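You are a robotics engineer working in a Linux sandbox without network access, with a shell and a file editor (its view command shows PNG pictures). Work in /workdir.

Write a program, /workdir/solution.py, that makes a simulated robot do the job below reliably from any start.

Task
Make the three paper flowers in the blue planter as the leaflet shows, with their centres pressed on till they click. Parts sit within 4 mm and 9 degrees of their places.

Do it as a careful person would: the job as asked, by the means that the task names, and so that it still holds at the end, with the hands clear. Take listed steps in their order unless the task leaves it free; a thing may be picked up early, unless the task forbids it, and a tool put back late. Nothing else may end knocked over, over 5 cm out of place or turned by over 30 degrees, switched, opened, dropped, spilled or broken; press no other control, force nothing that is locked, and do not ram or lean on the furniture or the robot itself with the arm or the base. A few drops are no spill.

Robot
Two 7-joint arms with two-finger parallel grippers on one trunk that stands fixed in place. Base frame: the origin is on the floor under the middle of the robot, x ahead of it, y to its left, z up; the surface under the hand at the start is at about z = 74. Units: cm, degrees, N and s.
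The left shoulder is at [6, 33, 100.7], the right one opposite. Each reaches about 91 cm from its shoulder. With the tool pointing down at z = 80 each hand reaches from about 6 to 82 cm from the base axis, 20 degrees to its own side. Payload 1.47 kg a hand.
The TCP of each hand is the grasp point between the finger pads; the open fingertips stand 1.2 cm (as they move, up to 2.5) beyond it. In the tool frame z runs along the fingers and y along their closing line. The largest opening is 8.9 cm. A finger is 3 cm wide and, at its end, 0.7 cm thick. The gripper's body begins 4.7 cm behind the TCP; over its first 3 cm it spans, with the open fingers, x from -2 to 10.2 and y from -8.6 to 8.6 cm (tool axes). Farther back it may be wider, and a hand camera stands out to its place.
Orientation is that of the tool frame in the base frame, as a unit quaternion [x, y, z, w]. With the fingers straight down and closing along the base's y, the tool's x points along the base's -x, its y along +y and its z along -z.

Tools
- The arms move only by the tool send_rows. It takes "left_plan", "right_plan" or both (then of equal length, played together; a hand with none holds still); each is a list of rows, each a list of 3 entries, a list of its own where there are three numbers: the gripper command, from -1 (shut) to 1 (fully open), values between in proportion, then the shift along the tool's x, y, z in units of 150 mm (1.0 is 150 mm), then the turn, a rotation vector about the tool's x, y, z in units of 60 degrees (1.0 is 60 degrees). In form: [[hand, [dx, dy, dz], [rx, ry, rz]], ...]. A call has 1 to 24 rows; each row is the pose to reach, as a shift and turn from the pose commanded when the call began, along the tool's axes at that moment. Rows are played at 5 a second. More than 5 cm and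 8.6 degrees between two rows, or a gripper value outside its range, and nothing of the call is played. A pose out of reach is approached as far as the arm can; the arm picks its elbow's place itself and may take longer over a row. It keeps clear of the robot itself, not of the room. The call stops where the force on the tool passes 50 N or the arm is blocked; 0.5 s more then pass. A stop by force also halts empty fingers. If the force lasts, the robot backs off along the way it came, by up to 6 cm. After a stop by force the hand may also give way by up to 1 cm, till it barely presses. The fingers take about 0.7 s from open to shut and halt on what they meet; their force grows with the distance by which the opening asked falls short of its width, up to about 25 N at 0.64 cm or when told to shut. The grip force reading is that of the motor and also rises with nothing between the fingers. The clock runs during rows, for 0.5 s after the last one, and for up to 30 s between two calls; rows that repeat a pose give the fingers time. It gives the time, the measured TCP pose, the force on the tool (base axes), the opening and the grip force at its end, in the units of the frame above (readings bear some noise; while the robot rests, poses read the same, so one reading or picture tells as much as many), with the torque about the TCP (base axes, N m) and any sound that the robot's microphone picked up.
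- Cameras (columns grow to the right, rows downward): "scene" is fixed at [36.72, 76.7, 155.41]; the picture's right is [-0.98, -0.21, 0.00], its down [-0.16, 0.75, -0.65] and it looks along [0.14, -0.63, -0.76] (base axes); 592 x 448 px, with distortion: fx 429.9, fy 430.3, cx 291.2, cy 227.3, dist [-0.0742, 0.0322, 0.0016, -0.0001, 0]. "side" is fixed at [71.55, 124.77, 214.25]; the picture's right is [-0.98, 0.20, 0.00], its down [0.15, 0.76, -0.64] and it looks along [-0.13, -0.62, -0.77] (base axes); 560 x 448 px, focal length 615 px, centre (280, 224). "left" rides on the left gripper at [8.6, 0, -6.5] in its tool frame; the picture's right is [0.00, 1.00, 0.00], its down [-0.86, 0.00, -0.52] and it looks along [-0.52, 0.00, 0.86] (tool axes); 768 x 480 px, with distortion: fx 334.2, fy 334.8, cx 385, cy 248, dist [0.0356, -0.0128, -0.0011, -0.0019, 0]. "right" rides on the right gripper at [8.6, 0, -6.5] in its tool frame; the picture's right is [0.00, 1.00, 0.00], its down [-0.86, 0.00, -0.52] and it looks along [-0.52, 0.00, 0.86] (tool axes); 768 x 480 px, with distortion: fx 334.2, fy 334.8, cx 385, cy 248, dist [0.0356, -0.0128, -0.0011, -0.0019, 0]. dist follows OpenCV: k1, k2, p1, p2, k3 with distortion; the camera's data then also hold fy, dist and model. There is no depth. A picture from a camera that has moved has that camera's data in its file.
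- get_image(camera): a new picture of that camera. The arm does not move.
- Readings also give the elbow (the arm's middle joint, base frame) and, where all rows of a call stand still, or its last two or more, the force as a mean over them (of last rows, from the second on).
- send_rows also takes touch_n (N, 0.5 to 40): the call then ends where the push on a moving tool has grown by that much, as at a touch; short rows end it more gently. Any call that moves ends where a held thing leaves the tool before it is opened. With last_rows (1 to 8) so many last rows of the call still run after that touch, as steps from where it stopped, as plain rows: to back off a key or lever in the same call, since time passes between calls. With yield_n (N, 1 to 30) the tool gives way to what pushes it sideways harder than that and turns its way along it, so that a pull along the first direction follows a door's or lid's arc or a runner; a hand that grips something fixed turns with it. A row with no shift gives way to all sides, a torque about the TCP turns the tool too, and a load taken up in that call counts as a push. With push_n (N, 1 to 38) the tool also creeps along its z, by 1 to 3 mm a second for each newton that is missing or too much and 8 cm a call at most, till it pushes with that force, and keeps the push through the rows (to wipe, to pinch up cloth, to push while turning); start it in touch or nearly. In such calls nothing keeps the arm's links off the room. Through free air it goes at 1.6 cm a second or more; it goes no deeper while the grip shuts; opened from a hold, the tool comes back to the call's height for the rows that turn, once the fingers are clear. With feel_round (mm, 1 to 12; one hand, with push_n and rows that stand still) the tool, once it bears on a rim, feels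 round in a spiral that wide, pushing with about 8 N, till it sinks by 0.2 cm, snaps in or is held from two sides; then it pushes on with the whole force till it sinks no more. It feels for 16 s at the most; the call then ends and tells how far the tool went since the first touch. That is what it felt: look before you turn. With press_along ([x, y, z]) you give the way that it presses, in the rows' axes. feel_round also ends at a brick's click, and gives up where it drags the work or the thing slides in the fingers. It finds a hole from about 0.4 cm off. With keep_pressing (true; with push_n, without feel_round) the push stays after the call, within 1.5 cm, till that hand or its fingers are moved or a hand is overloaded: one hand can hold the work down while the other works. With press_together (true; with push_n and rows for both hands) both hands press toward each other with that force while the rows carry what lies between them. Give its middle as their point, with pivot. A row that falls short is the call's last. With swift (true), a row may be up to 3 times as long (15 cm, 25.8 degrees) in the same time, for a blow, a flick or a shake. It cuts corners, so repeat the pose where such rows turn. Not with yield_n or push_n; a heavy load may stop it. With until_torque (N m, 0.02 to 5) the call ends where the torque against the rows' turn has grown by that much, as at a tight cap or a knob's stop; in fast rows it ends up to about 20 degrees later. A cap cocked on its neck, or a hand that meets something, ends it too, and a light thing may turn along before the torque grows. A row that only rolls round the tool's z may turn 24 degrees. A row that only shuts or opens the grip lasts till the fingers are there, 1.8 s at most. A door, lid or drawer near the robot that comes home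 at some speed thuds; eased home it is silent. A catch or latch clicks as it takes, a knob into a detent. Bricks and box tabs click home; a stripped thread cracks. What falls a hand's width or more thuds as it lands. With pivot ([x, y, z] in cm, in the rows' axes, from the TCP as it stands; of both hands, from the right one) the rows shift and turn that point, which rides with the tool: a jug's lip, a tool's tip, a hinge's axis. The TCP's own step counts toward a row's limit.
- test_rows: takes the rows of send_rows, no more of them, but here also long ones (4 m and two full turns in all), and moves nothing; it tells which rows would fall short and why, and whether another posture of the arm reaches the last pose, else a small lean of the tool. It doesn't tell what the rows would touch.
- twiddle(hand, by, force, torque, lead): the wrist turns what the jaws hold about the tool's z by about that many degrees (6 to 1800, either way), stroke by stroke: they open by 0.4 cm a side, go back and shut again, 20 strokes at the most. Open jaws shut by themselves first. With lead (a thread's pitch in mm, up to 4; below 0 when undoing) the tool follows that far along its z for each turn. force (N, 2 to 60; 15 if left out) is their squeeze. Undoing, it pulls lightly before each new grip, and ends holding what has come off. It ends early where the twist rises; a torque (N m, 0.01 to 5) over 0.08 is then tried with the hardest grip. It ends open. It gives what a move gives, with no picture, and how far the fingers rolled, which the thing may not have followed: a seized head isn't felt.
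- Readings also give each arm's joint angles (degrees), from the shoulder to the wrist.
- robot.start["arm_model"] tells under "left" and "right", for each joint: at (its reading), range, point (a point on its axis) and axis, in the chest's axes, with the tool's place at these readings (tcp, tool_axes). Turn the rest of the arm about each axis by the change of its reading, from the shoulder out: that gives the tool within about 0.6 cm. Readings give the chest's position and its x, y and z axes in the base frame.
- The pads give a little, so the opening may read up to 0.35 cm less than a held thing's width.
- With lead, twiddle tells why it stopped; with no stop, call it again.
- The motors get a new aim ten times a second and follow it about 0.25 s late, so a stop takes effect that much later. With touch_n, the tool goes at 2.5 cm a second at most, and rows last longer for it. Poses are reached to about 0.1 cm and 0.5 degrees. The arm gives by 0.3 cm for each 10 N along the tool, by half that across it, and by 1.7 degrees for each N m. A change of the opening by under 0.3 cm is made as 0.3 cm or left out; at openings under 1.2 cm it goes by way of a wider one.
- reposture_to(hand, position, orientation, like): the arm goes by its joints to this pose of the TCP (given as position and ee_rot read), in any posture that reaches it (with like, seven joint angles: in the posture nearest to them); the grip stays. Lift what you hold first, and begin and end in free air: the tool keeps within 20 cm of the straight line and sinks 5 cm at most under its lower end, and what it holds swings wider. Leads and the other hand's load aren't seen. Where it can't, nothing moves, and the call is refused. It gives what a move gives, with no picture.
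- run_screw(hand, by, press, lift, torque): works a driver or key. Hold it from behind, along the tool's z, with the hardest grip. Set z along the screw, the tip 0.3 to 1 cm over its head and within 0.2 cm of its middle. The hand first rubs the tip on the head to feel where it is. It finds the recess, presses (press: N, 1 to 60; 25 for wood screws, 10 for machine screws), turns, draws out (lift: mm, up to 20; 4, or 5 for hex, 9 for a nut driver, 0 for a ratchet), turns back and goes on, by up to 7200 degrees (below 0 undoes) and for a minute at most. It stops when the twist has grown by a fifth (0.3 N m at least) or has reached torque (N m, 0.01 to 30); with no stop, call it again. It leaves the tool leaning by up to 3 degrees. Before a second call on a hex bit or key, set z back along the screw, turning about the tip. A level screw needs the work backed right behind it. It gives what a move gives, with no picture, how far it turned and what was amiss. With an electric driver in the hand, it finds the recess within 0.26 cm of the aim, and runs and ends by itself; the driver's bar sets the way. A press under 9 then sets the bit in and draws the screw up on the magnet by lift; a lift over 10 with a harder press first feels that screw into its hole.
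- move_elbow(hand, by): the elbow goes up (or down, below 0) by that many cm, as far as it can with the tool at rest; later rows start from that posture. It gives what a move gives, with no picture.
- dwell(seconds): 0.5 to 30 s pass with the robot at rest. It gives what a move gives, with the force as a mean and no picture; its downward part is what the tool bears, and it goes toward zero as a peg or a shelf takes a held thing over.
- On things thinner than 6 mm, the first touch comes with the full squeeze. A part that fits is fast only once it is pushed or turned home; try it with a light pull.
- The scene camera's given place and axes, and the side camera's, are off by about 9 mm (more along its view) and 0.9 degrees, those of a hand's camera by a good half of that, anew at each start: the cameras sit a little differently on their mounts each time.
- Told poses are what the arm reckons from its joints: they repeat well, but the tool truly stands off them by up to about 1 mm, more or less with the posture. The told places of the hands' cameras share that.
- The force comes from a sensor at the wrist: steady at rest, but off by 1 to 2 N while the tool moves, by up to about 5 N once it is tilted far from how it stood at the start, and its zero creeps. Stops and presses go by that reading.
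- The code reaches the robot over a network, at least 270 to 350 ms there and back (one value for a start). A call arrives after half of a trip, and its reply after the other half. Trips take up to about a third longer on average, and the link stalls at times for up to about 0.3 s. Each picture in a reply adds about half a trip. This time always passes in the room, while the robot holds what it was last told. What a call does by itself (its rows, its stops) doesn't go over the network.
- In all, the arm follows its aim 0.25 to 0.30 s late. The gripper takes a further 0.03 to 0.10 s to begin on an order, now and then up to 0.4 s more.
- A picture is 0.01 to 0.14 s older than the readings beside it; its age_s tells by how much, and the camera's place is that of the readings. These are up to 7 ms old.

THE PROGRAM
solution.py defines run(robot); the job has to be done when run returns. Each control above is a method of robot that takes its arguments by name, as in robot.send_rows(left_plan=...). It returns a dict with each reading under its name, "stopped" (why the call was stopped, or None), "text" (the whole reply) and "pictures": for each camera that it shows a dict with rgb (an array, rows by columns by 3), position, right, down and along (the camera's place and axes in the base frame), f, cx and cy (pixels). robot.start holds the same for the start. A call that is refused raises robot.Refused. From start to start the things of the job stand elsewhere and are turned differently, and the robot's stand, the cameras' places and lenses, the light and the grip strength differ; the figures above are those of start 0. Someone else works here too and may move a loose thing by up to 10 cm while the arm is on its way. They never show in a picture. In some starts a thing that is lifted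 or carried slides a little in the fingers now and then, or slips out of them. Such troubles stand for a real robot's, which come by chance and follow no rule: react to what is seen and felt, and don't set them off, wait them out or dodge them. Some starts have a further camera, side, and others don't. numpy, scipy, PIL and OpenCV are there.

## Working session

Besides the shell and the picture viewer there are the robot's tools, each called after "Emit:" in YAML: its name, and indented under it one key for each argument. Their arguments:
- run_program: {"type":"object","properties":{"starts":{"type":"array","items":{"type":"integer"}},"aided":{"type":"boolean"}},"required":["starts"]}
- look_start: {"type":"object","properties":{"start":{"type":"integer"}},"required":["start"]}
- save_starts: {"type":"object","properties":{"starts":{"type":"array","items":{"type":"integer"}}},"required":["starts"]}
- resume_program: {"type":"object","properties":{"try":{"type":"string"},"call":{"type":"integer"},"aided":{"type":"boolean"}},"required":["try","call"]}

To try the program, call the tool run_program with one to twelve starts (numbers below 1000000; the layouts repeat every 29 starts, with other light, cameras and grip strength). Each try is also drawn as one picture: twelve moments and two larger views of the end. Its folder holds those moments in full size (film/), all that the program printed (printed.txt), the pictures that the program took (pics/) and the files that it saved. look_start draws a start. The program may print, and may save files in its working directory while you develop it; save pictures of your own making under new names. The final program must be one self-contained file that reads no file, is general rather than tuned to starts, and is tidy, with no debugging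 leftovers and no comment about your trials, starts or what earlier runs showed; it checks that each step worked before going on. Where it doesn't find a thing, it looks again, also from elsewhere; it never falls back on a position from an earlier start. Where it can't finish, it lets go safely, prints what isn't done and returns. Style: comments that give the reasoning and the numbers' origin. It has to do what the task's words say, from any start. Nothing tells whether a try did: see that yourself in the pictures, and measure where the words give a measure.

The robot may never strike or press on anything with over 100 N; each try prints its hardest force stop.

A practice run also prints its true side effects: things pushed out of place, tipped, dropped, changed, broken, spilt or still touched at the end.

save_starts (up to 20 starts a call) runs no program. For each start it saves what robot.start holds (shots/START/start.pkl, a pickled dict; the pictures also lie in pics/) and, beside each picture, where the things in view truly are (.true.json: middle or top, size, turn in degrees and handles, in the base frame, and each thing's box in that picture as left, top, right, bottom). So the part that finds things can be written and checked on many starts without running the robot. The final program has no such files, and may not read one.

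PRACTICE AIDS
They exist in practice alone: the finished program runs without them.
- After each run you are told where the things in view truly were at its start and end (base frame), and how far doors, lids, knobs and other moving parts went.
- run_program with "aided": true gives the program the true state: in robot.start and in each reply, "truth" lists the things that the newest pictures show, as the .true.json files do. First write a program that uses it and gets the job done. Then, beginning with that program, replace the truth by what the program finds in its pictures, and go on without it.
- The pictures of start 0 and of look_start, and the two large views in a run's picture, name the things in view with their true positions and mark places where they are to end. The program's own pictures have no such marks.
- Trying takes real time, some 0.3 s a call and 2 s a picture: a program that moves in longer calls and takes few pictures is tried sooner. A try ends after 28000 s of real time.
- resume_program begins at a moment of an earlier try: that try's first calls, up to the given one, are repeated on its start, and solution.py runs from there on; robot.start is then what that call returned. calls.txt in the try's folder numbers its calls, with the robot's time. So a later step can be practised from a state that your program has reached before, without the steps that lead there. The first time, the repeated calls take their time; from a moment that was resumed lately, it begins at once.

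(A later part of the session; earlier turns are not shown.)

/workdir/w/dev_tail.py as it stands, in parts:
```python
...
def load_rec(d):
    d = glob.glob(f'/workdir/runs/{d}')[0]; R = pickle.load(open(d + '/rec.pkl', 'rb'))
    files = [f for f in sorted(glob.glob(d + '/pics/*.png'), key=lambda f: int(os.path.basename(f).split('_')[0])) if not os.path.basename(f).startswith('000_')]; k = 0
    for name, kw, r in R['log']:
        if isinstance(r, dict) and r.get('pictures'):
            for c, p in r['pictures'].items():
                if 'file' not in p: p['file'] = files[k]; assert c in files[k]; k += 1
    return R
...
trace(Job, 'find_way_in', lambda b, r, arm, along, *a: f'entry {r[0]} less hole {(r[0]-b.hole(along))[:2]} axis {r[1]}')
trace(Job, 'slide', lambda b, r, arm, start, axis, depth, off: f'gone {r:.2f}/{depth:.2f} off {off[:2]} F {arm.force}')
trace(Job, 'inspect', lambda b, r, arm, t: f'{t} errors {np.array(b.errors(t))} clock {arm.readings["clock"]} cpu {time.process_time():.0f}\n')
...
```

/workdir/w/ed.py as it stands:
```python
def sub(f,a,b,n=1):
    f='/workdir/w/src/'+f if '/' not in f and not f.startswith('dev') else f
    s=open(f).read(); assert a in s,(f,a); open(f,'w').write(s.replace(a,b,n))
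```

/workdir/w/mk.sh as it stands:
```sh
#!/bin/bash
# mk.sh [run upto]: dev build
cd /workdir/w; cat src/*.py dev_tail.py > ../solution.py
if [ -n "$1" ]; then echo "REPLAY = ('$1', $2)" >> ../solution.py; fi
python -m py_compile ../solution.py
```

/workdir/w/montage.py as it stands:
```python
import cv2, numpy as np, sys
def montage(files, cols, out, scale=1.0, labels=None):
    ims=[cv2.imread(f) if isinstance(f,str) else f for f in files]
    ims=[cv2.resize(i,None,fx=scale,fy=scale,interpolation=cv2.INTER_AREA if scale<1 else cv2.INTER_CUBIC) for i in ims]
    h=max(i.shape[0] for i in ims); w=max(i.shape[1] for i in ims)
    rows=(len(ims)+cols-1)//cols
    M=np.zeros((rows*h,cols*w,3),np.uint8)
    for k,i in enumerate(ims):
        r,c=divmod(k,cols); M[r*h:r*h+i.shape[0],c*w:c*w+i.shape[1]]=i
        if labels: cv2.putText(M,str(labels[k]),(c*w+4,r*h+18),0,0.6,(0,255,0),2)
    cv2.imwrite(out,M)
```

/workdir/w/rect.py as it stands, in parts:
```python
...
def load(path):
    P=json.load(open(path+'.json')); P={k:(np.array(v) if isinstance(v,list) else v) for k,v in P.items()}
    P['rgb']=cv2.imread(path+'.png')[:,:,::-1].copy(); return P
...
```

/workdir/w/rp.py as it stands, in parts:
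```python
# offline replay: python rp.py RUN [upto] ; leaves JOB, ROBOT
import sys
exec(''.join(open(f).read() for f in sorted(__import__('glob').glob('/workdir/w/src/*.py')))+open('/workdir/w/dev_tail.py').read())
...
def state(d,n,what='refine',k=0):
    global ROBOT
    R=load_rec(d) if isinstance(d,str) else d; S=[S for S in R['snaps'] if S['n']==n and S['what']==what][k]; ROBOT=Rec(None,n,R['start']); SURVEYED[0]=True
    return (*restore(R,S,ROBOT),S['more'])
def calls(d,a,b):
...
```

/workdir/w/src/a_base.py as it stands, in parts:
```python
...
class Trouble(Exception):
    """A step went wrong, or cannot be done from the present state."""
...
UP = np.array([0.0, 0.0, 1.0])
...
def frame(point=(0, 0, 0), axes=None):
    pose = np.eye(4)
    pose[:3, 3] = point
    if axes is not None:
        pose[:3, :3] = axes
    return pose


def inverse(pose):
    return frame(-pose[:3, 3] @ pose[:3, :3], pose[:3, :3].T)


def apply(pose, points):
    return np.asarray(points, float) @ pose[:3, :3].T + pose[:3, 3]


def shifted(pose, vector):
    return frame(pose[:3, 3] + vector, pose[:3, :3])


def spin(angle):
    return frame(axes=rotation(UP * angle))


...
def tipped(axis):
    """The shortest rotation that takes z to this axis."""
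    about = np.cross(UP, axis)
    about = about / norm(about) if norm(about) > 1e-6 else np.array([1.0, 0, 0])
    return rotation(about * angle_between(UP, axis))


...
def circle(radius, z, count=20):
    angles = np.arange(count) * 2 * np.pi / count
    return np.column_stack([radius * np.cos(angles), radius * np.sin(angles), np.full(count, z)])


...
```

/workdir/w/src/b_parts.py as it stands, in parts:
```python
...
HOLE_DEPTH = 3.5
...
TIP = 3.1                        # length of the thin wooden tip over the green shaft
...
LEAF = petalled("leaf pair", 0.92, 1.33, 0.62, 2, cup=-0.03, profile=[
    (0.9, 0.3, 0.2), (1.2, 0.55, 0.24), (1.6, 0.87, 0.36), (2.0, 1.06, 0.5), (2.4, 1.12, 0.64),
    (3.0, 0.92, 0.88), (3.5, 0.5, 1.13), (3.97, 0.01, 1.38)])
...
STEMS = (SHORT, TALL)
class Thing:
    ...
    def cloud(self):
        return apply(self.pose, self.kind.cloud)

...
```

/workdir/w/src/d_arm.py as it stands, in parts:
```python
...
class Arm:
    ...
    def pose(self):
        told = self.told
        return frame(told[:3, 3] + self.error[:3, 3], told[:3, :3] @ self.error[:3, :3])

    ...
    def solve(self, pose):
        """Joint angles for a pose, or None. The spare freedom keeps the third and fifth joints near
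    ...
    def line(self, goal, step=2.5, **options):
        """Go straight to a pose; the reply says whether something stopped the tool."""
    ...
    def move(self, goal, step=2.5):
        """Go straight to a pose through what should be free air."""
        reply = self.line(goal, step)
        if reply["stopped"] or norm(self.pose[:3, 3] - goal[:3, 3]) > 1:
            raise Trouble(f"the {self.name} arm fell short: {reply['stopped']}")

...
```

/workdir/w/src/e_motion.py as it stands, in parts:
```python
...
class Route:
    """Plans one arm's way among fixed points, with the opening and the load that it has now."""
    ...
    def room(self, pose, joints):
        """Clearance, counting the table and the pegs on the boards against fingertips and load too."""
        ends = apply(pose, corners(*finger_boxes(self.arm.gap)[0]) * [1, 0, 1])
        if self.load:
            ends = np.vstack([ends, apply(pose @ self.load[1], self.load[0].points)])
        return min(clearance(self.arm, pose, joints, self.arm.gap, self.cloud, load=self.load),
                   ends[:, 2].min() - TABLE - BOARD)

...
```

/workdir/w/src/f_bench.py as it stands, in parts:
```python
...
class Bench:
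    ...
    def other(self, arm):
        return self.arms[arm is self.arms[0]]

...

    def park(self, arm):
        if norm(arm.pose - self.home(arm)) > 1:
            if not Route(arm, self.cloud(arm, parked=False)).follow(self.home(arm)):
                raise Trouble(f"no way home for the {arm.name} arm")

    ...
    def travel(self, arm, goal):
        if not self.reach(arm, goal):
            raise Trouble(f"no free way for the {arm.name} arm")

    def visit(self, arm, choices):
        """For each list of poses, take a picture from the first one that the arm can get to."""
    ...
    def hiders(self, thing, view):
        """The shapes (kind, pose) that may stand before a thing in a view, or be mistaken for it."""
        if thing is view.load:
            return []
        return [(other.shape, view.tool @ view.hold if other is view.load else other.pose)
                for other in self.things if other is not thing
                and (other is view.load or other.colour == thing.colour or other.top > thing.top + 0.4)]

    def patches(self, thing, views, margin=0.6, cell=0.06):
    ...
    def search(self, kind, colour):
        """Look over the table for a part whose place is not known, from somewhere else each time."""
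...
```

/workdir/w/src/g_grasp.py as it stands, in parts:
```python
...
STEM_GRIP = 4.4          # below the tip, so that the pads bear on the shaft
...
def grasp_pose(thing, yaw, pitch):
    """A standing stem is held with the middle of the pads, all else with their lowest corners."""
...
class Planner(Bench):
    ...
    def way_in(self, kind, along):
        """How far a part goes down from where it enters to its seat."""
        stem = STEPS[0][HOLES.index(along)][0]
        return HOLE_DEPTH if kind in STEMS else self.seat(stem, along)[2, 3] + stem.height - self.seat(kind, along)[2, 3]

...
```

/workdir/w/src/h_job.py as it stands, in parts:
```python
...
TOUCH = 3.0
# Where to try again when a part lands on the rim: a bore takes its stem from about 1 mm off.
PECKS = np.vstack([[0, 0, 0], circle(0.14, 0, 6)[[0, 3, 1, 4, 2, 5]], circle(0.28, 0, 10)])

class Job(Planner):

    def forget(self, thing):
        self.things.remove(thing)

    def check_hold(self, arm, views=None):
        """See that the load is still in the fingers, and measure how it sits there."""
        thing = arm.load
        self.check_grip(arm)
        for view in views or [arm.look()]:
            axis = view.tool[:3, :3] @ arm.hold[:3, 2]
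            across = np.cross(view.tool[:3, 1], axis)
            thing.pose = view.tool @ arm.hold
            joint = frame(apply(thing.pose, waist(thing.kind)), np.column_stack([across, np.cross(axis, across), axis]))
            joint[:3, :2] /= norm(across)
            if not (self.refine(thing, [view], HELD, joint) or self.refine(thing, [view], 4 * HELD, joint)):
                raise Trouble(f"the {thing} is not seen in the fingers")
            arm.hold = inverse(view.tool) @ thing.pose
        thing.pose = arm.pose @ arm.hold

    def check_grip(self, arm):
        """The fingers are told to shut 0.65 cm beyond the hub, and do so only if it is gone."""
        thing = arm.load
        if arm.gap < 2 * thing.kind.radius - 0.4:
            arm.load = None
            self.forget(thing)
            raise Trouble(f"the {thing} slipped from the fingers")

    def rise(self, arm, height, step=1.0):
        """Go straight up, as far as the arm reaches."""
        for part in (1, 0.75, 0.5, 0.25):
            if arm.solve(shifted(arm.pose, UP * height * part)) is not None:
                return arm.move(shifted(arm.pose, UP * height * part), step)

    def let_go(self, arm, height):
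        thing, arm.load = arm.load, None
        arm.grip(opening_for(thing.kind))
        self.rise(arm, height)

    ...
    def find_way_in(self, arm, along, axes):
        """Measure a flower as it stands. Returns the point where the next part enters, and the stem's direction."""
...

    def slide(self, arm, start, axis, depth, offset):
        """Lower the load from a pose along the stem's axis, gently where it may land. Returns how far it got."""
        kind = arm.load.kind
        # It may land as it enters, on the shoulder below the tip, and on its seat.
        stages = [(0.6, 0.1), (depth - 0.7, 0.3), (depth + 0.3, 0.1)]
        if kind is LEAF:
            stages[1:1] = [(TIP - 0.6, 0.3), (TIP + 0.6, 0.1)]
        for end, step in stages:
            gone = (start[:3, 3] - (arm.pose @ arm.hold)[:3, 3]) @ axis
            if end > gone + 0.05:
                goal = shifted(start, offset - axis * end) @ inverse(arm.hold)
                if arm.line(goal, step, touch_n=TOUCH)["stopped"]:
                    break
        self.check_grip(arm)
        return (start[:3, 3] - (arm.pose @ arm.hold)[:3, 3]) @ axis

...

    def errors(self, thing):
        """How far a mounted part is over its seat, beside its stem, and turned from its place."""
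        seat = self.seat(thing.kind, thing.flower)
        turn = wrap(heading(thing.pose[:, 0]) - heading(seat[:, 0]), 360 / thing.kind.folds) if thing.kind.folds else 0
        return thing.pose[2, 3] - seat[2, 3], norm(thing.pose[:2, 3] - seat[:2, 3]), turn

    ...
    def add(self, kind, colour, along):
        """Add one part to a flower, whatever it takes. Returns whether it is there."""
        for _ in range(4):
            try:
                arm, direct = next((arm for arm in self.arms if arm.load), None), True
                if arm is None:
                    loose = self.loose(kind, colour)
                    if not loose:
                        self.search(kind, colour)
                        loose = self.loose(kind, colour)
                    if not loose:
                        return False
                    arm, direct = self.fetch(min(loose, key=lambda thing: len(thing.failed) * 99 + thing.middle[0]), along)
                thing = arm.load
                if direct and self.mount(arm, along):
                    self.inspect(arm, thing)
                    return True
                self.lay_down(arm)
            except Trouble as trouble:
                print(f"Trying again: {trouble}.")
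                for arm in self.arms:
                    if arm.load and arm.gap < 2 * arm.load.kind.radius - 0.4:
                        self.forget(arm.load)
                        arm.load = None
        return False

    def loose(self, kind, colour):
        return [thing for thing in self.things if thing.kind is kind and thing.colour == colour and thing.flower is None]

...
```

```bash
cd /workdir/w; cat ../runs/021_start3/printed.txt | tail -70; ls ../runs/021_start3 ../runs/021_start3/film
```

```text
   [256] REFUSED reposture_to it found no way there; nothing moved [  12.    7.    0.  123.   47.   61. -119.] [ -5.   4.  -7. 143. -92.  20. 120.]
[263] refine: 2v green short stem  [53.4  -4.34 75.37] y-10 t1 mf 0.06 | err [-0.02 -0.11  0.15] yaw 0 tilt 0
[263] find_way_in: entry [53.57 -4.29 88.8 ] less hole [0.09 0.07] axis [0.01 0.   1.  ]
[263] refine: 1v green leaf pair   [59.26 -3.97 88.84] y-57 t6 mf 0.18 | err [ 0.07 -0.14  0.14] yaw -2 tilt 2
[263] check_hold: waist [-1.08  0.14  2.04] lean -33.8 roll -0.5 gap 1.67
[268] refine: 1v green leaf pair   [53.48 -4.41 89.53] y-52 t11 mf 0.19 | err [ 0.04 -0.09 -0.08] yaw 1 tilt 5
[268] check_hold: waist [-1.16  0.04  2.26] lean -44.4 roll -1.0 gap 1.67
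3 0.1 0.07  PASS 3.20 3.19 3.24 PASS PASS 1.77 [([53.5, -4.2, 82.0], 0, 79.0), ([53.5, -4.2, 87.0], 6, 125.0)]
3 0.1 0.13  3.21 3.19 3.17 3.18 3.30 PASS 1.77 [([53.5, -4.2, 82.0], 0, 79.0), ([53.7, -4.3, 87.0], 6, 125.0)]
3 0.1 0.19  3.25 3.19 3.22 3.19 3.27 3.30 1.77 [([53.5, -4.2, 82.0], 0, 79.0), ([53.6, -4.3, 87.0], 6, 125.0)]
8 0.1 0.07  PASS 3.27 PASS PASS PASS PASS 1.77 [([53.5, -4.2, 82.0], 0, 80.0), ([53.5, -4.2, 87.0], 6, 125.0)]
8 0.1 0.13  3.27 3.28 3.23 PASS 3.32 3.51 1.77 [([53.6, -4.2, 82.0], 0, 80.0), ([53.6, -4.3, 87.1], 5, 125.0)]
8 0.1 0.19  3.28 3.27 3.26 3.28 3.34 3.36 1.77 [([53.5, -4.2, 82.0], 0, 80.0), ([53.6, -4.4, 87.0], 5, 125.0)]
3 0.4 0.07  3.32 PASS PASS 3.28 3.34 3.43 1.77 [([53.5, -4.2, 82.0], 0, 80.0), ([53.6, -4.5, 87.2], 5, 125.0)]
3 0.4 0.13  3.44 3.44 3.42 3.42 3.44 3.46 1.77 [([53.6, -4.3, 82.0], 1, 80.0), ([53.6, -4.7, 87.2], 5, 125.0)]
3 0.4 0.19  3.43 PASS 3.37 3.38 3.40 3.45 1.77 [([53.5, -4.3, 82.0], 1, 81.0), ([53.6, -4.6, 87.2], 5, 125.0)]
8 0.4 0.07  3.46 3.48 3.50 3.47 3.49 3.50 1.77 [([53.5, -4.2, 82.0], 0, 80.0), ([53.6, -4.5, 87.1], 5, 125.0)]
8 0.4 0.13  3.50 3.48 3.49 3.49 3.49 3.53 1.77 [([53.5, -4.2, 82.0], 1, 80.0), ([53.6, -4.5, 87.2], 5, 125.0)]
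8 0.4 0.19  3.50 PASS 3.56 3.49 3.52 3.54 1.77 [([53.5, -4.3, 82.0], 1, 80.0), ([53.6, -4.6, 87.2], 4, 125.0)]
13 0.15 0.07  3.64 3.64 3.65 3.64 3.67 3.66 1.77 [([53.6, -4.2, 82.0], 0, 80.0), ([53.5, -4.6, 86.7], 4, 125.0)]
13 0.15 0.13  3.64 3.65 3.69 3.63 3.64 3.68 1.77 [([53.5, -4.2, 82.0], 0, 81.0), ([53.4, -4.6, 86.8], 4, 125.0)]
13 0.15 0.19  3.65 3.65 PASS 3.65 3.68 3.66 1.77 [([53.6, -4.2, 82.0], 1, 81.0), ([53.6, -4.6, 86.8], 4, 125.0)]
cut short
calls 541 cpu 2
../runs/021_start3:
calls.txt
film
film.png
pics
printed.txt
rec.pkl
solution.py

../runs/021_start3/film:
00_428s.png
01_478s.png
02_503s.png
03_560s.png
04_590s.png
05_661s.png
06_697s.png
07_775s.png
08_817s.png
09_907s.png
10_957s.png
11_1016s.png
```

View /workdir/start0/pics/000_scene.png

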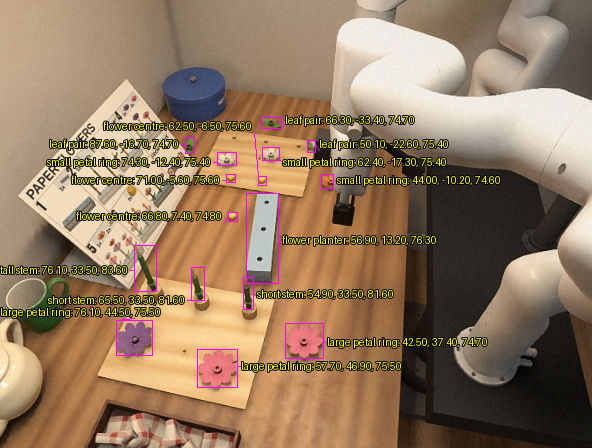

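```bash
cd /workdir/w; cp -r src src_bak2; cat > /tmp/p1.py <<'EOF'
exec(open('/workdir/w/ed.py').read())
s=open('/workdir/w/src/h_job.py').read()
a=s.index('    def slide(self'); b=s.index('    def errors(self')
s=s[:a]+'''    def slide(self, arm, start, axis, depth):
        """Lower the load along the stem's axis, gently where it may land. Returns how far below start it got."""
        def gone():
            return (start[:3, 3] - arm.load.pose[:3, 3]) @ axis

        # It may land as it enters, on the shoulder below the tip, and on its seat.
        stages = [(0.5, 0.1, TOUCH), (depth - 0.7, 0.3, TOUCH), (depth + 0.3, 0.1, TOUCH)]
        if arm.load.kind is LEAF:   # a firmer push takes it over the shoulder's very edge
            stages[1:1] = [(TIP - 0.5, 0.3, TOUCH), (TIP + 0.8, 0.1, 2 * TOUCH)]
        arm.move(shifted(start, -axis * gone()) @ inverse(arm.hold), 0.3)
        for end, step, force in stages:
            if end > gone() + 0.05 and arm.line(shifted(start, -axis * end) @ inverse(arm.hold), step, touch_n=force)["stopped"]:
                break
        self.check_grip(arm)
        return gone()

    def insert(self, arm, start, axis, depth):
        """Feel the load down to its seat. Where it lands short, lift it a little and try beside."""
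        for offset in PECKS:
            if self.slide(arm, shifted(start, offset), axis, depth) > depth - 0.3:
                return True
            arm.move(shifted(arm.pose, 0.4 * axis), 0.2)
        arm.move(shifted(start, 2.5 * axis) @ inverse(arm.hold), 0.6)
        return False

    def mount(self, arm, along):
        """Bring the load over its flower, slide it on, and let go."""
        thing, depth = arm.load, self.way_in(arm.load.kind, along)
        berths = list(self.berths(arm, thing, arm.hold, along))
        if not berths:
            return False
        seat = min(berths, key=lambda berth: berth[0])[1]
        entry, axis, views = self.find_way_in(arm, along, (seat @ inverse(arm.hold))[:3, :3])
        start = frame(entry, tipped(axis) @ seat[:3, :3])
        self.check_hold(arm, views[-1:])
        self.travel(arm, shifted(start, 2.5 * axis) @ inverse(arm.hold))
        arm.move(shifted(start, 1.0 * axis) @ inverse(arm.hold), 1.0)
        self.check_hold(arm)
        arm.move(shifted(start, 0.5 * axis) @ inverse(arm.hold), 0.3)
        arm.clicked = False
        if not self.insert(arm, start, axis, depth):
            raise Trouble(f"the {thing} did not go on")
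        thing.flower, thing.clicked = along, arm.clicked
        thing.sunk = HOLE_DEPTH * (thing.kind in STEMS)
        self.let_go(arm, (STEM_GRIP + 1 if thing.kind in STEMS else depth) + 3)
        return True

'''+s[b:]
a=s.index('    def forget(self'); b=s.index('    def check_hold(self')
s=s[:a]+s[b:]
a=s.index('    def check_grip(self'); b=s.index('    def rise(self')
grip=s[a:b]; s=s[:a]+s[b:]
s=s.replace('''# Where to try again when a part lands on the rim: a bore takes its stem from about 1 mm off.
PECKS = np.vstack([[0, 0, 0], circle(0.14, 0, 6)[[0, 3, 1, 4, 2, 5]], circle(0.28, 0, 10)])''',
'''# Where to try when a part lands on a rim: a sunflower spiral, as a bore takes its stem from only 0.6 mm off.
PECKS = [apply(spin(137.5 * i), (0.05 * np.sqrt(i), 0, 0)) for i in range(15)]''')
s=s.replace('''                    loose = self.loose(kind, colour)
                    if not loose:
                        self.search(kind, colour)
                        loose = self.loose(kind, colour)
''','''                    self.search(kind, colour)
                    loose = self.loose(kind, colour)
''')
open('/workdir/w/src/h_job.py','w').write(s)
sub('f_bench.py','    def park(self, arm):','''    def forget(self, thing):
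        self.things.remove(thing)

'''+grip.replace('if arm.gap <','if thing and arm.gap <')+'    def park(self, arm):')
sub('f_bench.py','''            raise Trouble(f"no free way for the {arm.name} arm")
''','''            raise Trouble(f"no free way for the {arm.name} arm")
        self.check_grip(arm)
''')
sub('f_bench.py','''        if thing is view.load:
            return []
        return [''','''        return [''')
sub('f_bench.py','''other.colour == thing.colour or other.top > thing.top + 0.4)]''','''other.colour == thing.colour
                     or other.top > thing.top + 0.4 and thing is not view.load)]''')
sub('dev_tail.py',"lambda b, r, arm, start, axis, depth, off: f'gone {r:.2f}/{depth:.2f} off {off[:2]} F {arm.force}')","lambda b, r, arm, start, axis, depth: f'gone {r:.2f}/{depth:.2f} F {arm.force}')")
EOF
python /tmp/p1.py; ./mk.sh; grep -n "add" ../runs/019_start3/printed.txt | head; cat t7.py
```

```text
exec(open('dv.py').read())
# planner check on the true layouts, with the room map of a recorded survey left out
R=load_rec('013_start0')
K={'short stem':SHORT,'tall stem':TALL,'leaf pair':LEAF,'large petal ring':LARGE,'small petal ring':SMALL,'flower centre':CENTRE}
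for s in map(int,sys.argv[1:]):
    b=Planner(types.SimpleNamespace(start=R['start'])); b.room=np.array([[200.,0,0]]); T=truth(s); t0=time.time()
    P=[t for t in T if 'planter' in t['name']][0]; b.planter.pose=frame((*P['centre'][:2],74))@spin(P['yaw']); b.things=[b.planter]
    for t in T:
        if t['name'] in K:
            k=K[t['name']]; th=Thing(k,'x',frame((*t['centre'][:2],74.8 if t['foot_top_z'][0]>74.4 else 74))@spin(t['yaw'])); b.things.append(th)
    for step in STEPS:
        for along,(k,c) in zip(HOLES,step):
            th=min([t for t in b.things if t.kind is k and t.flower is None],key=lambda t:t.middle[0])
            try: r=b.choose(th,along); print(s,k.name,th.middle[:2].round(),'cost %.1f'%r[0],r[1].name,r[2:],'%.0f'%(time.time()-t0))
            except Trouble as e: print(s,e,th.middle)
            th.pose=b.seat(k,along); th.flower=along
```

Emit:
run_program:
  starts: [1]
  aided: true

```text
start 1: the program ran to its end; ended at 350 s after 209 calls; force stops 0; side effects: none; picture: runs/022_start1/film.png
truly, at the start (base frame, cm): flower planter middle [52.8, 9.5, 76.3], turned -82.0 degrees; short stem middle [49.9, 28.5, 81.6], turned 90.0 degrees; leaf pair middle [44.8, -37.8, 74.7], turned 164.0 degrees; large petal ring middle [43.7, 40.8, 75.0], turned 156.0 degrees; small petal ring middle [60.5, -20.5, 75.4], turned 90.0 degrees; tall stem middle [71.1, 28.5, 83.6], turned 90.0 degrees; leaf pair middle [60.8, -30.0, 75.5], turned 11.0 degrees; large petal ring middle [70.1, 35.2, 75.5], turned 13.0 degrees; small petal ring middle [38.3, -13.8, 74.6], turned -166.0 degrees; short stem middle [60.5, 28.5, 81.6], turned 90.0 degrees; leaf pair middle [73.6, -28.8, 75.5], turned -77.0 degrees; large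 petal ring middle [58.1, 41.5, 75.6], turned -178.0 degrees; small petal ring middle [70.5, -20.5, 75.4], turned 90.0 degrees; flower centre middle [49.2, -9.0, 75.6], turned 80.0 degrees; flower centre middle [61.8, 1.3, 74.8], turned -10.0 degrees; flower centre middle [68.0, -8.6, 75.6], turned 96.0 degrees
truly, at the end (base frame, cm): flower planter middle [52.8, 9.5, 76.3], turned -82.0 degrees; short stem middle [53.9, 0.8, 82.0], turned 55.0 degrees; leaf pair middle [44.8, -37.8, 74.7], turned 164.0 degrees; large petal ring middle [43.7, 40.8, 74.9], turned 156.0 degrees; small petal ring middle [60.5, -20.5, 75.4], turned 90.0 degrees; tall stem middle [71.1, 28.5, 83.6], turned 90.0 degrees; leaf pair middle [60.8, -30.0, 75.5], turned 11.0 degrees; large petal ring middle [70.1, 35.2, 75.5], turned 13.0 degrees; small petal ring middle [38.3, -13.8, 74.6], turned -166.0 degrees; short stem middle [60.5, 28.5, 81.6], turned 90.0 degrees; leaf pair middle [73.6, -28.8, 75.5], turned -77.0 degrees; large petal ring middle [58.0, 41.5, 75.6], turned -178.0 degrees; small petal ring middle [70.5, -20.5, 75.4], turned 90.0 degrees; flower centre middle [49.2, -9.0, 75.6], turned 80.0 degrees; flower centre middle [61.8, 1.3, 74.8], turned -10.0 degrees; flower centre middle [68.0, -8.6, 75.6], turned 96.0 degrees
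oose: green short stem [44. -2.] cost 4.0 right (195, -30, True)
[160] refine: 2v green short stem  [43.91 -2.29 73.99] y3 t1 mf 0.08 | err [-0.13 -0.04 -0.01] yaw 0 tilt 1
[160] choose: green short stem [44. -2.] cost 4.0 right (195, -30, True)
[162] refine: 1v green short stem  [43.94 -2.27 73.99] y3 t0 mf 0.00 | err [-0.16 -0.02 -0.01] yaw 0 tilt 1
[166] take: gap 1.08 above plan -0.04 F [-0.6 -1.3 -0.7]
[168] refine: 1v green short stem  [43.96 -2.33 79.81] y3 t0 mf 0.00 | err [-0.21  0.    0.01] yaw 0 tilt 1
[168] check_hold: waist [-0.01  0.    0.54] lean -30.4 roll 0.1 gap 1.08
[175] find_way_in: entry [53.89  0.76 78.7 ] less hole [-0.    0.02] axis [0. 0. 1.]
[175] refine: 1v green short stem  [55.17 -5.68 79.11] y-0 t0 mf 0.00 | err [-0.2  -0.02  0.01] yaw 0 tilt 0
[175] check_hold: waist [-0.01  0.01  0.55] lean -30.5 roll 0.1 gap 1.08
[178] refine: 1v green short stem  [53.95  0.73 79.69] y-3 t1 mf 0.00 | err [-0.15 -0.01 -0.02] yaw 0 tilt 0
[178] check_hold: waist [-0.03  0.    0.57] lean -30.0 roll 0.5 gap 1.08
[183] slide: gone 3.30/3.50 F [-1.   0.3 -1.4]
[189] refine: 2v green short stem  [53.86  0.71 75.35] y-3 t0 mf 0.01 | err [-0.07 -0.07  0.14] yaw 0 tilt 0
[189] inspect: green short stem errors [0.15 0.04 0.  ] clock 324.5 cpu 34

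[189] choose: green short stem [60. 28.] cost 3.3 right (225, -30, True)
[194] refine: 2v green short stem  [60.38 28.48 74.91] y-1 t0 mf 0.00 | err [-0.13 -0.03  0.11] yaw 0 tilt 0
[194] choose: green short stem [60. 28.] cost 3.3 right (225, -30, True)
Trying again: no free way for the right arm.
[194] choose: green short stem [60. 28.] cost 3.3 right (225, -30, True)
[199] refine: 2v green short stem  [60.36 28.45 74.88] y-1 t0 mf 0.00 | err [-0.15 -0.04  0.08] yaw 0 tilt 0
[199] choose: green short stem [60. 28.] cost 3.3 right (225, -30, True)
Trying again: no free way for the right arm.
[199] choose: green short stem [60. 28.] cost 3.3 right (225, -30, True)
[204] refine: 2v green short stem  [60.36 28.44 74.87] y-0 t0 mf 0.00 | err [-0.15 -0.04  0.07] yaw 0 tilt 0
[204] choose: green short stem [60. 28.] cost 3.3 right (225, -30, True)
Trying again: no free way for the right arm.
[204] choose: green short stem [60. 28.] cost 3.3 right (225, -30, True)
[209] refine: 2v green short stem  [60.37 28.46 74.85] y-1 t0 mf 0.00 | err [-0.14 -0.04  0.05] yaw 0 tilt 0
[209] choose: green short stem [60. 28.] cost 3.3 right (225, -30, True)
Trying again: no free way for the right arm.
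cut short
calls 209 cpu 36
```

```bash
cd /workdir/w; sed -n 1,48p ../runs/022_start1/printed.txt | cut -c1-170
```

```text
[40] calibrate: left True n 13 mount [-0.21  0.25 -0.1 ] [ 0.15  0.01 -0.42] off -0.02 blue planter      [52.8   9.29 74.  ] y97 t0 mf 0.00 | err [-0.   -0.21  0.05] yaw 
[58] calibrate: right True n 13 mount [0.47 0.51 0.53] [ 0.53  0.78 -0.38] off -0.23 blue planter      [52.75  9.46 74.  ] y97 t0 mf 0.00 | err [-0.05 -0.04  0.05] yaw -1
[58] survey: 
     blue planter      [52.75  9.46 74.  ] y97 t0 mf 0.00 | err [-0.05 -0.04  0.05] yaw -1 tilt 0
     green tall stem   [71.04 28.24 74.92] y-5 t1 mf 0.07 | err [-0.04 -0.18  0.11] yaw 0 tilt 0
     green short stem  [60.43 28.31 74.93] y-1 t0 mf 0.08 | err [-0.07 -0.16  0.13] yaw 0 tilt 0
     green short stem  [49.85 28.31 74.9 ] y3 t0 mf 0.04 | err [-0.06 -0.14  0.1 ] yaw 0 tilt 0
     green leaf pair   [ 73.61 -28.87  74.72] y103 t9 mf 0.07 | err [-0.09 -0.09 -0.09] yaw -0 tilt 0
     green leaf pair   [ 44.7  -37.9   74.13] y164 t4 mf 0.05 | err [-0.09 -0.05  0.13] yaw 0 tilt 0
     green leaf pair   [ 60.68 -30.06  74.81] y11 t1 mf 0.07 | err [-0.11 -0.05  0.01] yaw -0 tilt 0
     pink large ring   [58.08 41.36 74.8 ] y2 t2 mf 0.05 | err [-0.05 -0.12 -0.05] yaw 0 tilt 2
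     pink large ring   [43.86 40.63 74.18] y22 t13 mf 0.05 | err [-0.02 -0.17 -0.09] yaw 1 tilt 14
     purple large ring [70.12 35.02 74.74] y13 t0 mf 0.05 | err [ 0.02 -0.18 -0.01] yaw 0 tilt 0
     white small ring  [ 70.4  -20.58  74.92] y30 t1 mf 0.10 | err [-0.11 -0.08  0.17] yaw 0 tilt 0
     white small ring  [ 60.39 -20.55  74.89] y30 t1 mf 0.10 | err [-0.12 -0.05  0.14] yaw -0 tilt 0
     orange small ring [ 38.19 -13.87  74.09] y14 t1 mf 0.18 | err [-0.11 -0.06  0.14] yaw -0 tilt 0
     yellow centre     [49.13 -9.05 74.98] y-4 t0 mf 0.05 | err [-0.07 -0.05  0.18] yaw 0 tilt 0
     yellow centre     [67.89 -8.59 74.84] y-7 t0 mf 0.03 | err [-0.11  0.01  0.04] yaw 0 tilt 0
     yellow centre     [61.73  1.2  74.21] y-17 t0 mf 0.06 | err [-0.07 -0.09  0.21] yaw 0 tilt 0
 room 5126 clock 90.7
[58] choose: green short stem [50. 28.] cost 3.6 right (240, -30, True)
[63] refine: 2v green short stem  [49.78 28.45 74.9 ] y3 t0 mf 0.01 | err [-0.11 -0.04  0.1 ] yaw 0 tilt 0
[63] choose: green short stem [50. 28.] cost 3.5 right (240, -30, True)
[65] refine: 1v green short stem  [49.75 28.45 74.89] y3 t0 mf 0.00 | err [-0.15 -0.03  0.09] yaw 0 tilt 0
[69] take: gap 1.08 above plan -0.02 F [-0.8 -0.3 -0.5]
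[71] refine: 1v green short stem  [49.85 28.58 80.63] y1 t1 mf 0.01 | err [-0.15 -0.04  0.03] yaw 0 tilt 0
[71] check_hold: waist [-0.09  0.01  0.6 ] lean -29.0 roll -0.2 gap 1.08
Trying again: the green short stem slipped from the fingers.
[102] refine: 2v FAILED green short stem  [88.61 39.02 74.92] y-2 t12 mf 0.51 | err [28.45 11.85 -0.02] yaw 0 tilt 0
[109] refine: 2v FAILED green short stem  [88.61 39.02 74.92] y-2 t12 mf 0.51 | err [28.45 11.85 -0.02] yaw 0 tilt 0
[120] refine: 3v FAILED green short stem  [88.45 38.83 74.66] y5 t9 mf 0.51 | err [28.14 11.35 -0.22] yaw 0 tilt 0
[131] refine: 3v FAILED green short stem  [88.45 38.83 74.66] y5 t9 mf 0.51 | err [28.14 11.35 -0.22] yaw 0 tilt 0
[131] choose: green short stem [60. 28.] cost 3.6 right (225, -30, True)
   [132] send_rows ["right joints allow a turn about the tool's z of: [220.0, -220.0]", 'heard: thud']
[136] refine: 2v green short stem  [60.38 28.46 74.91] y-1 t0 mf 0.01 | err [-0.14 -0.02  0.11] yaw 0 tilt 0
[136] choose: green short stem [60. 28.] cost 3.6 right (225, -30, True)
Trying again: no free way for the right arm.
[154] refine: 2v green short stem  [43.98 -2.42 74.07] y3 t0 mf 0.05 | err [-0.09 -0.19  0.07] yaw 0 tilt 1
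[154] choose: green short stem [44. -2.] cost 4.0 right (195, -30, True)
[160] refine: 2v green short stem  [43.91 -2.29 73.99] y3 t1 mf 0.08 | err [-0.13 -0.04 -0.01] yaw 0 tilt 1
[160] choose: green short stem [44. -2.] cost 4.0 right (195, -30, True)
[162] refine: 1v green short stem  [43.94 -2.27 73.99] y3 t0 mf 0.00 | err [-0.16 -0.02 -0.01] yaw 0 tilt 1
[166] take: gap 1.08 above plan -0.04 F [-0.6 -1.3 -0.7]
[168] refine: 1v green short stem  [43.96 -2.33 79.81] y3 t0 mf 0.00 | err [-0.21  0.    0.01] yaw 0 tilt 1
[168] check_hold: waist [-0.01  0.    0.54] lean -30.4 roll 0.1 gap 1.08
[175] find_way_in: entry [53.89  0.76 78.7 ] less hole [-0.    0.02] axis [0. 0. 1.]
[175] refine: 1v green short stem  [55.17 -5.68 79.11] y-0 t0 mf 0.00 | err [-0.2  -0.02  0.01] yaw 0 tilt 0
[175] check_hold: waist [-0.01  0.01  0.55] lean -30.5 roll 0.1 gap 1.08
```

View /workdir/runs/022_start1/film.png

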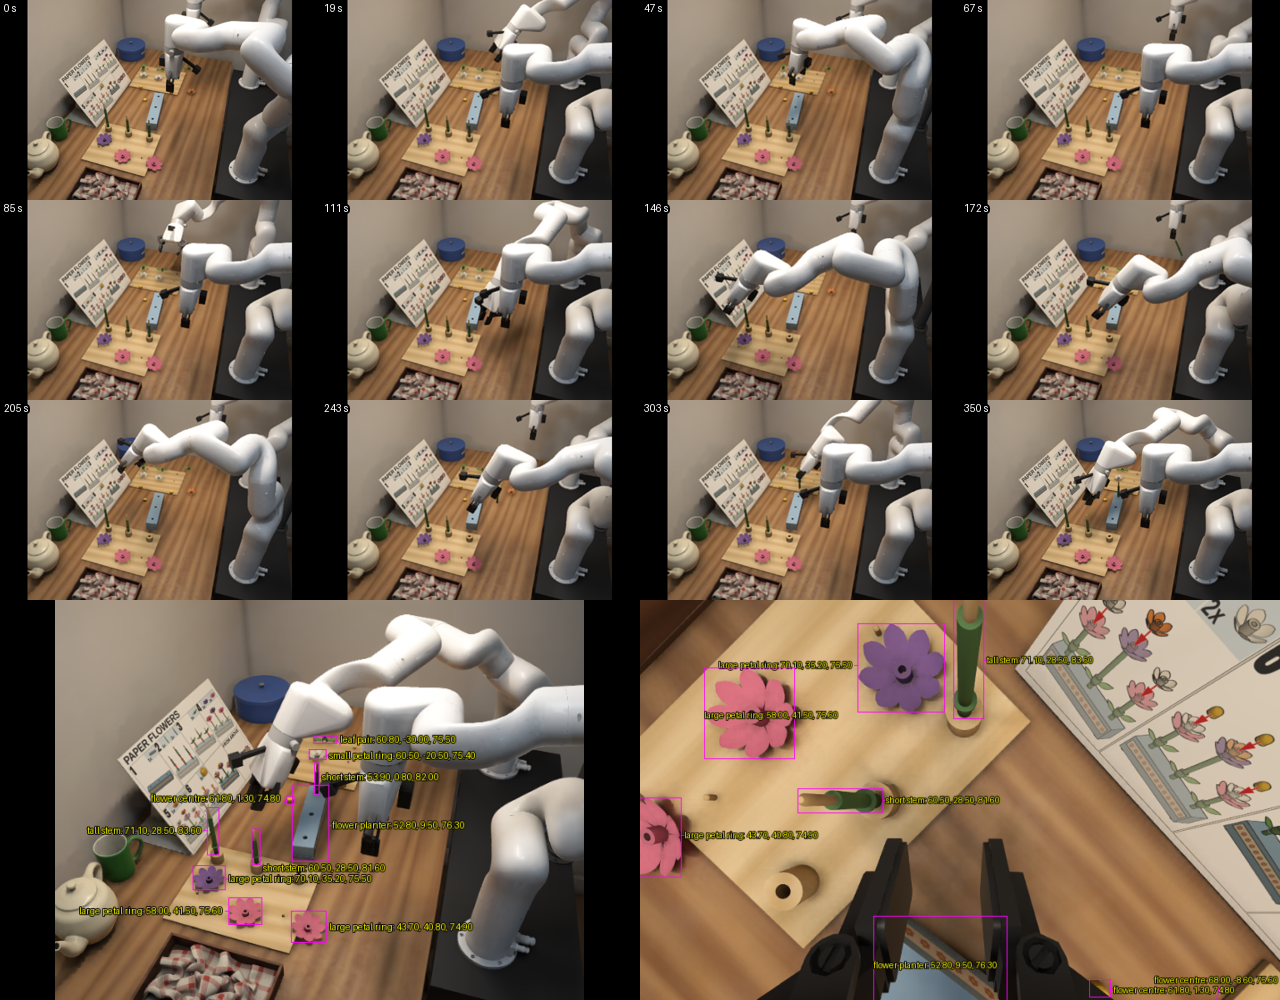

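```bash
cd /workdir/w; cat > /tmp/q.py <<'EOF'
exec(open('/workdir/w/rp.py').read())
calls('022_start1',69,82)
R=load_rec('022_start1')
for i in (72,73,74,75): print(i,[l for l in R['log'][i-1][2]['text'].split('\n') if 'grasp_force' in l or 'stopped' in l])
calls('022_start1',132,132)
job,t,v,m=state(R,189,'fetch')
arm=job.arms[0]; pose=grasp_pose(t,225,-30)
over=t.cloud[:,2].max()+2-apply(pose,(0,0,2.5))[2]
for h in (0,3,6,over+1,over+4):
    g=shifted(pose,UP*h); j=arm.solve(g); print(h,j, j is not None and Route(arm,job.cloud(arm)).room(g,j))
EOF
python /tmp/q.py
```

```text
Traceback (most recent call last):
  File "/tmp/q.py", line 1, in <module>
    exec(open('/workdir/w/rp.py').read())
    ~~~~^^^^^^^^^^^^^^^^^^^^^^^^^^^^^^^^^
  File "<string>", line 4, in <module>
ModuleNotFoundError: No module named 'montage'
```

```bash
cd /workdir/w; sed -i 's|^import sys$|import sys; sys.path.insert(0,"/workdir/w")|' rp.py; python /tmp/q.py
```

```text
69 send_rows right 2 {} [49.71, 28.2, 84.61] J [54, 46, 1, 83, 7, 21, -12] F [-0.8, -0.3, -0.5] gap 1.08  
70 send_rows right 10 {} [49.65, 28.22, 90.46] J [54, 41, 0, 81, 6, 28, -11] F [-1.0, -0.3, -0.9] gap 1.08  
71 get_image 089_right.png
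72 reposture_to right 0 {'like': [43.2, -1.6, 0.2, 136.3, -34.4, 22.5, 56.3]} [44.09, 1.09, 92.12] J [46, -2, -3, 136, -35, 22, 56] F [-0.7, -1.0, -1.1] gap 1.08  
73 send_rows right 3 {} [44.02, 1.22, 86.12] J [46, 6, -5, 137, -49, 14, 70] F [-0.4, -1.3, -0.9] gap 1.08  
74 get_image 092_right.png
75 send_rows right 2 {} [44.03, 1.18, 89.17] J [45, 2, -3, 137, -41, 18, 62] F [-0.5, -1.1, -0.9] gap 1.08  
76 reposture_to right 0 {'like': [29.8, 4.8, -0.5, 126.1, -16.1, 21.3, 26.3]} [55.97, -5.59, 94.77] J [35, 5, -5, 126, -15, 21, 25] F [-0.7, -1.3, -1.2] gap 1.08  
77 send_rows right 3 {} [55.92, -5.52, 88.63] J [35, 12, -7, 129, -21, 12, 31] F [-0.6, -1.3, 0.2] gap 0.59  
78 reposture_to right 0 {'like': [-4.4, -44.2, -0.0, 144.8, 0.0, 79.4, -4.4]} [32.01, -35.07, 102.07] J [-4, -44, 0, 145, 0, 79, -4] F [0.0, -0.2, -0.2] gap 0.59  
79 send_rows left 6 {} [46.15, 30.07, 101.18] J [0, -32, 4, 148, 4, 40, -3] F [0.4, -0.2, 0.0] gap 8.87  
80 get_image 099_left.png
81 reposture_to left 0 {'like': [-4.4, 10.9, -0.0, 111.2, -0.0, 22.9, 0.0]} [70.03, 38.1, 101.0] J [-5, 11, 0, 111, 0, 23, 0] F [-0.1, -0.5, -0.4] gap 8.87  
82 get_image 102_left.png
72 ['left_grasp_force: 0.0', 'right_grasp_force: 17.2']
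73 ['left_grasp_force: 0.0', 'right_grasp_force: 17.7']
74 []
75 ['left_grasp_force: 0.1', 'right_grasp_force: 17.4']
132 send_rows right 2 {} [43.11, -2.95, 101.04] J [39, -20, 0, 145, 0, 20, 0] F [-0.9, -0.9, -0.4] gap 2.88  thud
0 [48.97 62.78 -0.27 51.81 -2.97 35.5   5.89] 0.5553783159702991
3 [48.98 60.67 -0.24 50.68 -2.82 38.75  5.67] 1.0593550129924183
6 [48.99 59.17 -0.21 48.44 -2.66 42.48  5.44] 1.2061298641575555
9.046344947378088 None False
12.046344947378088 None False
```

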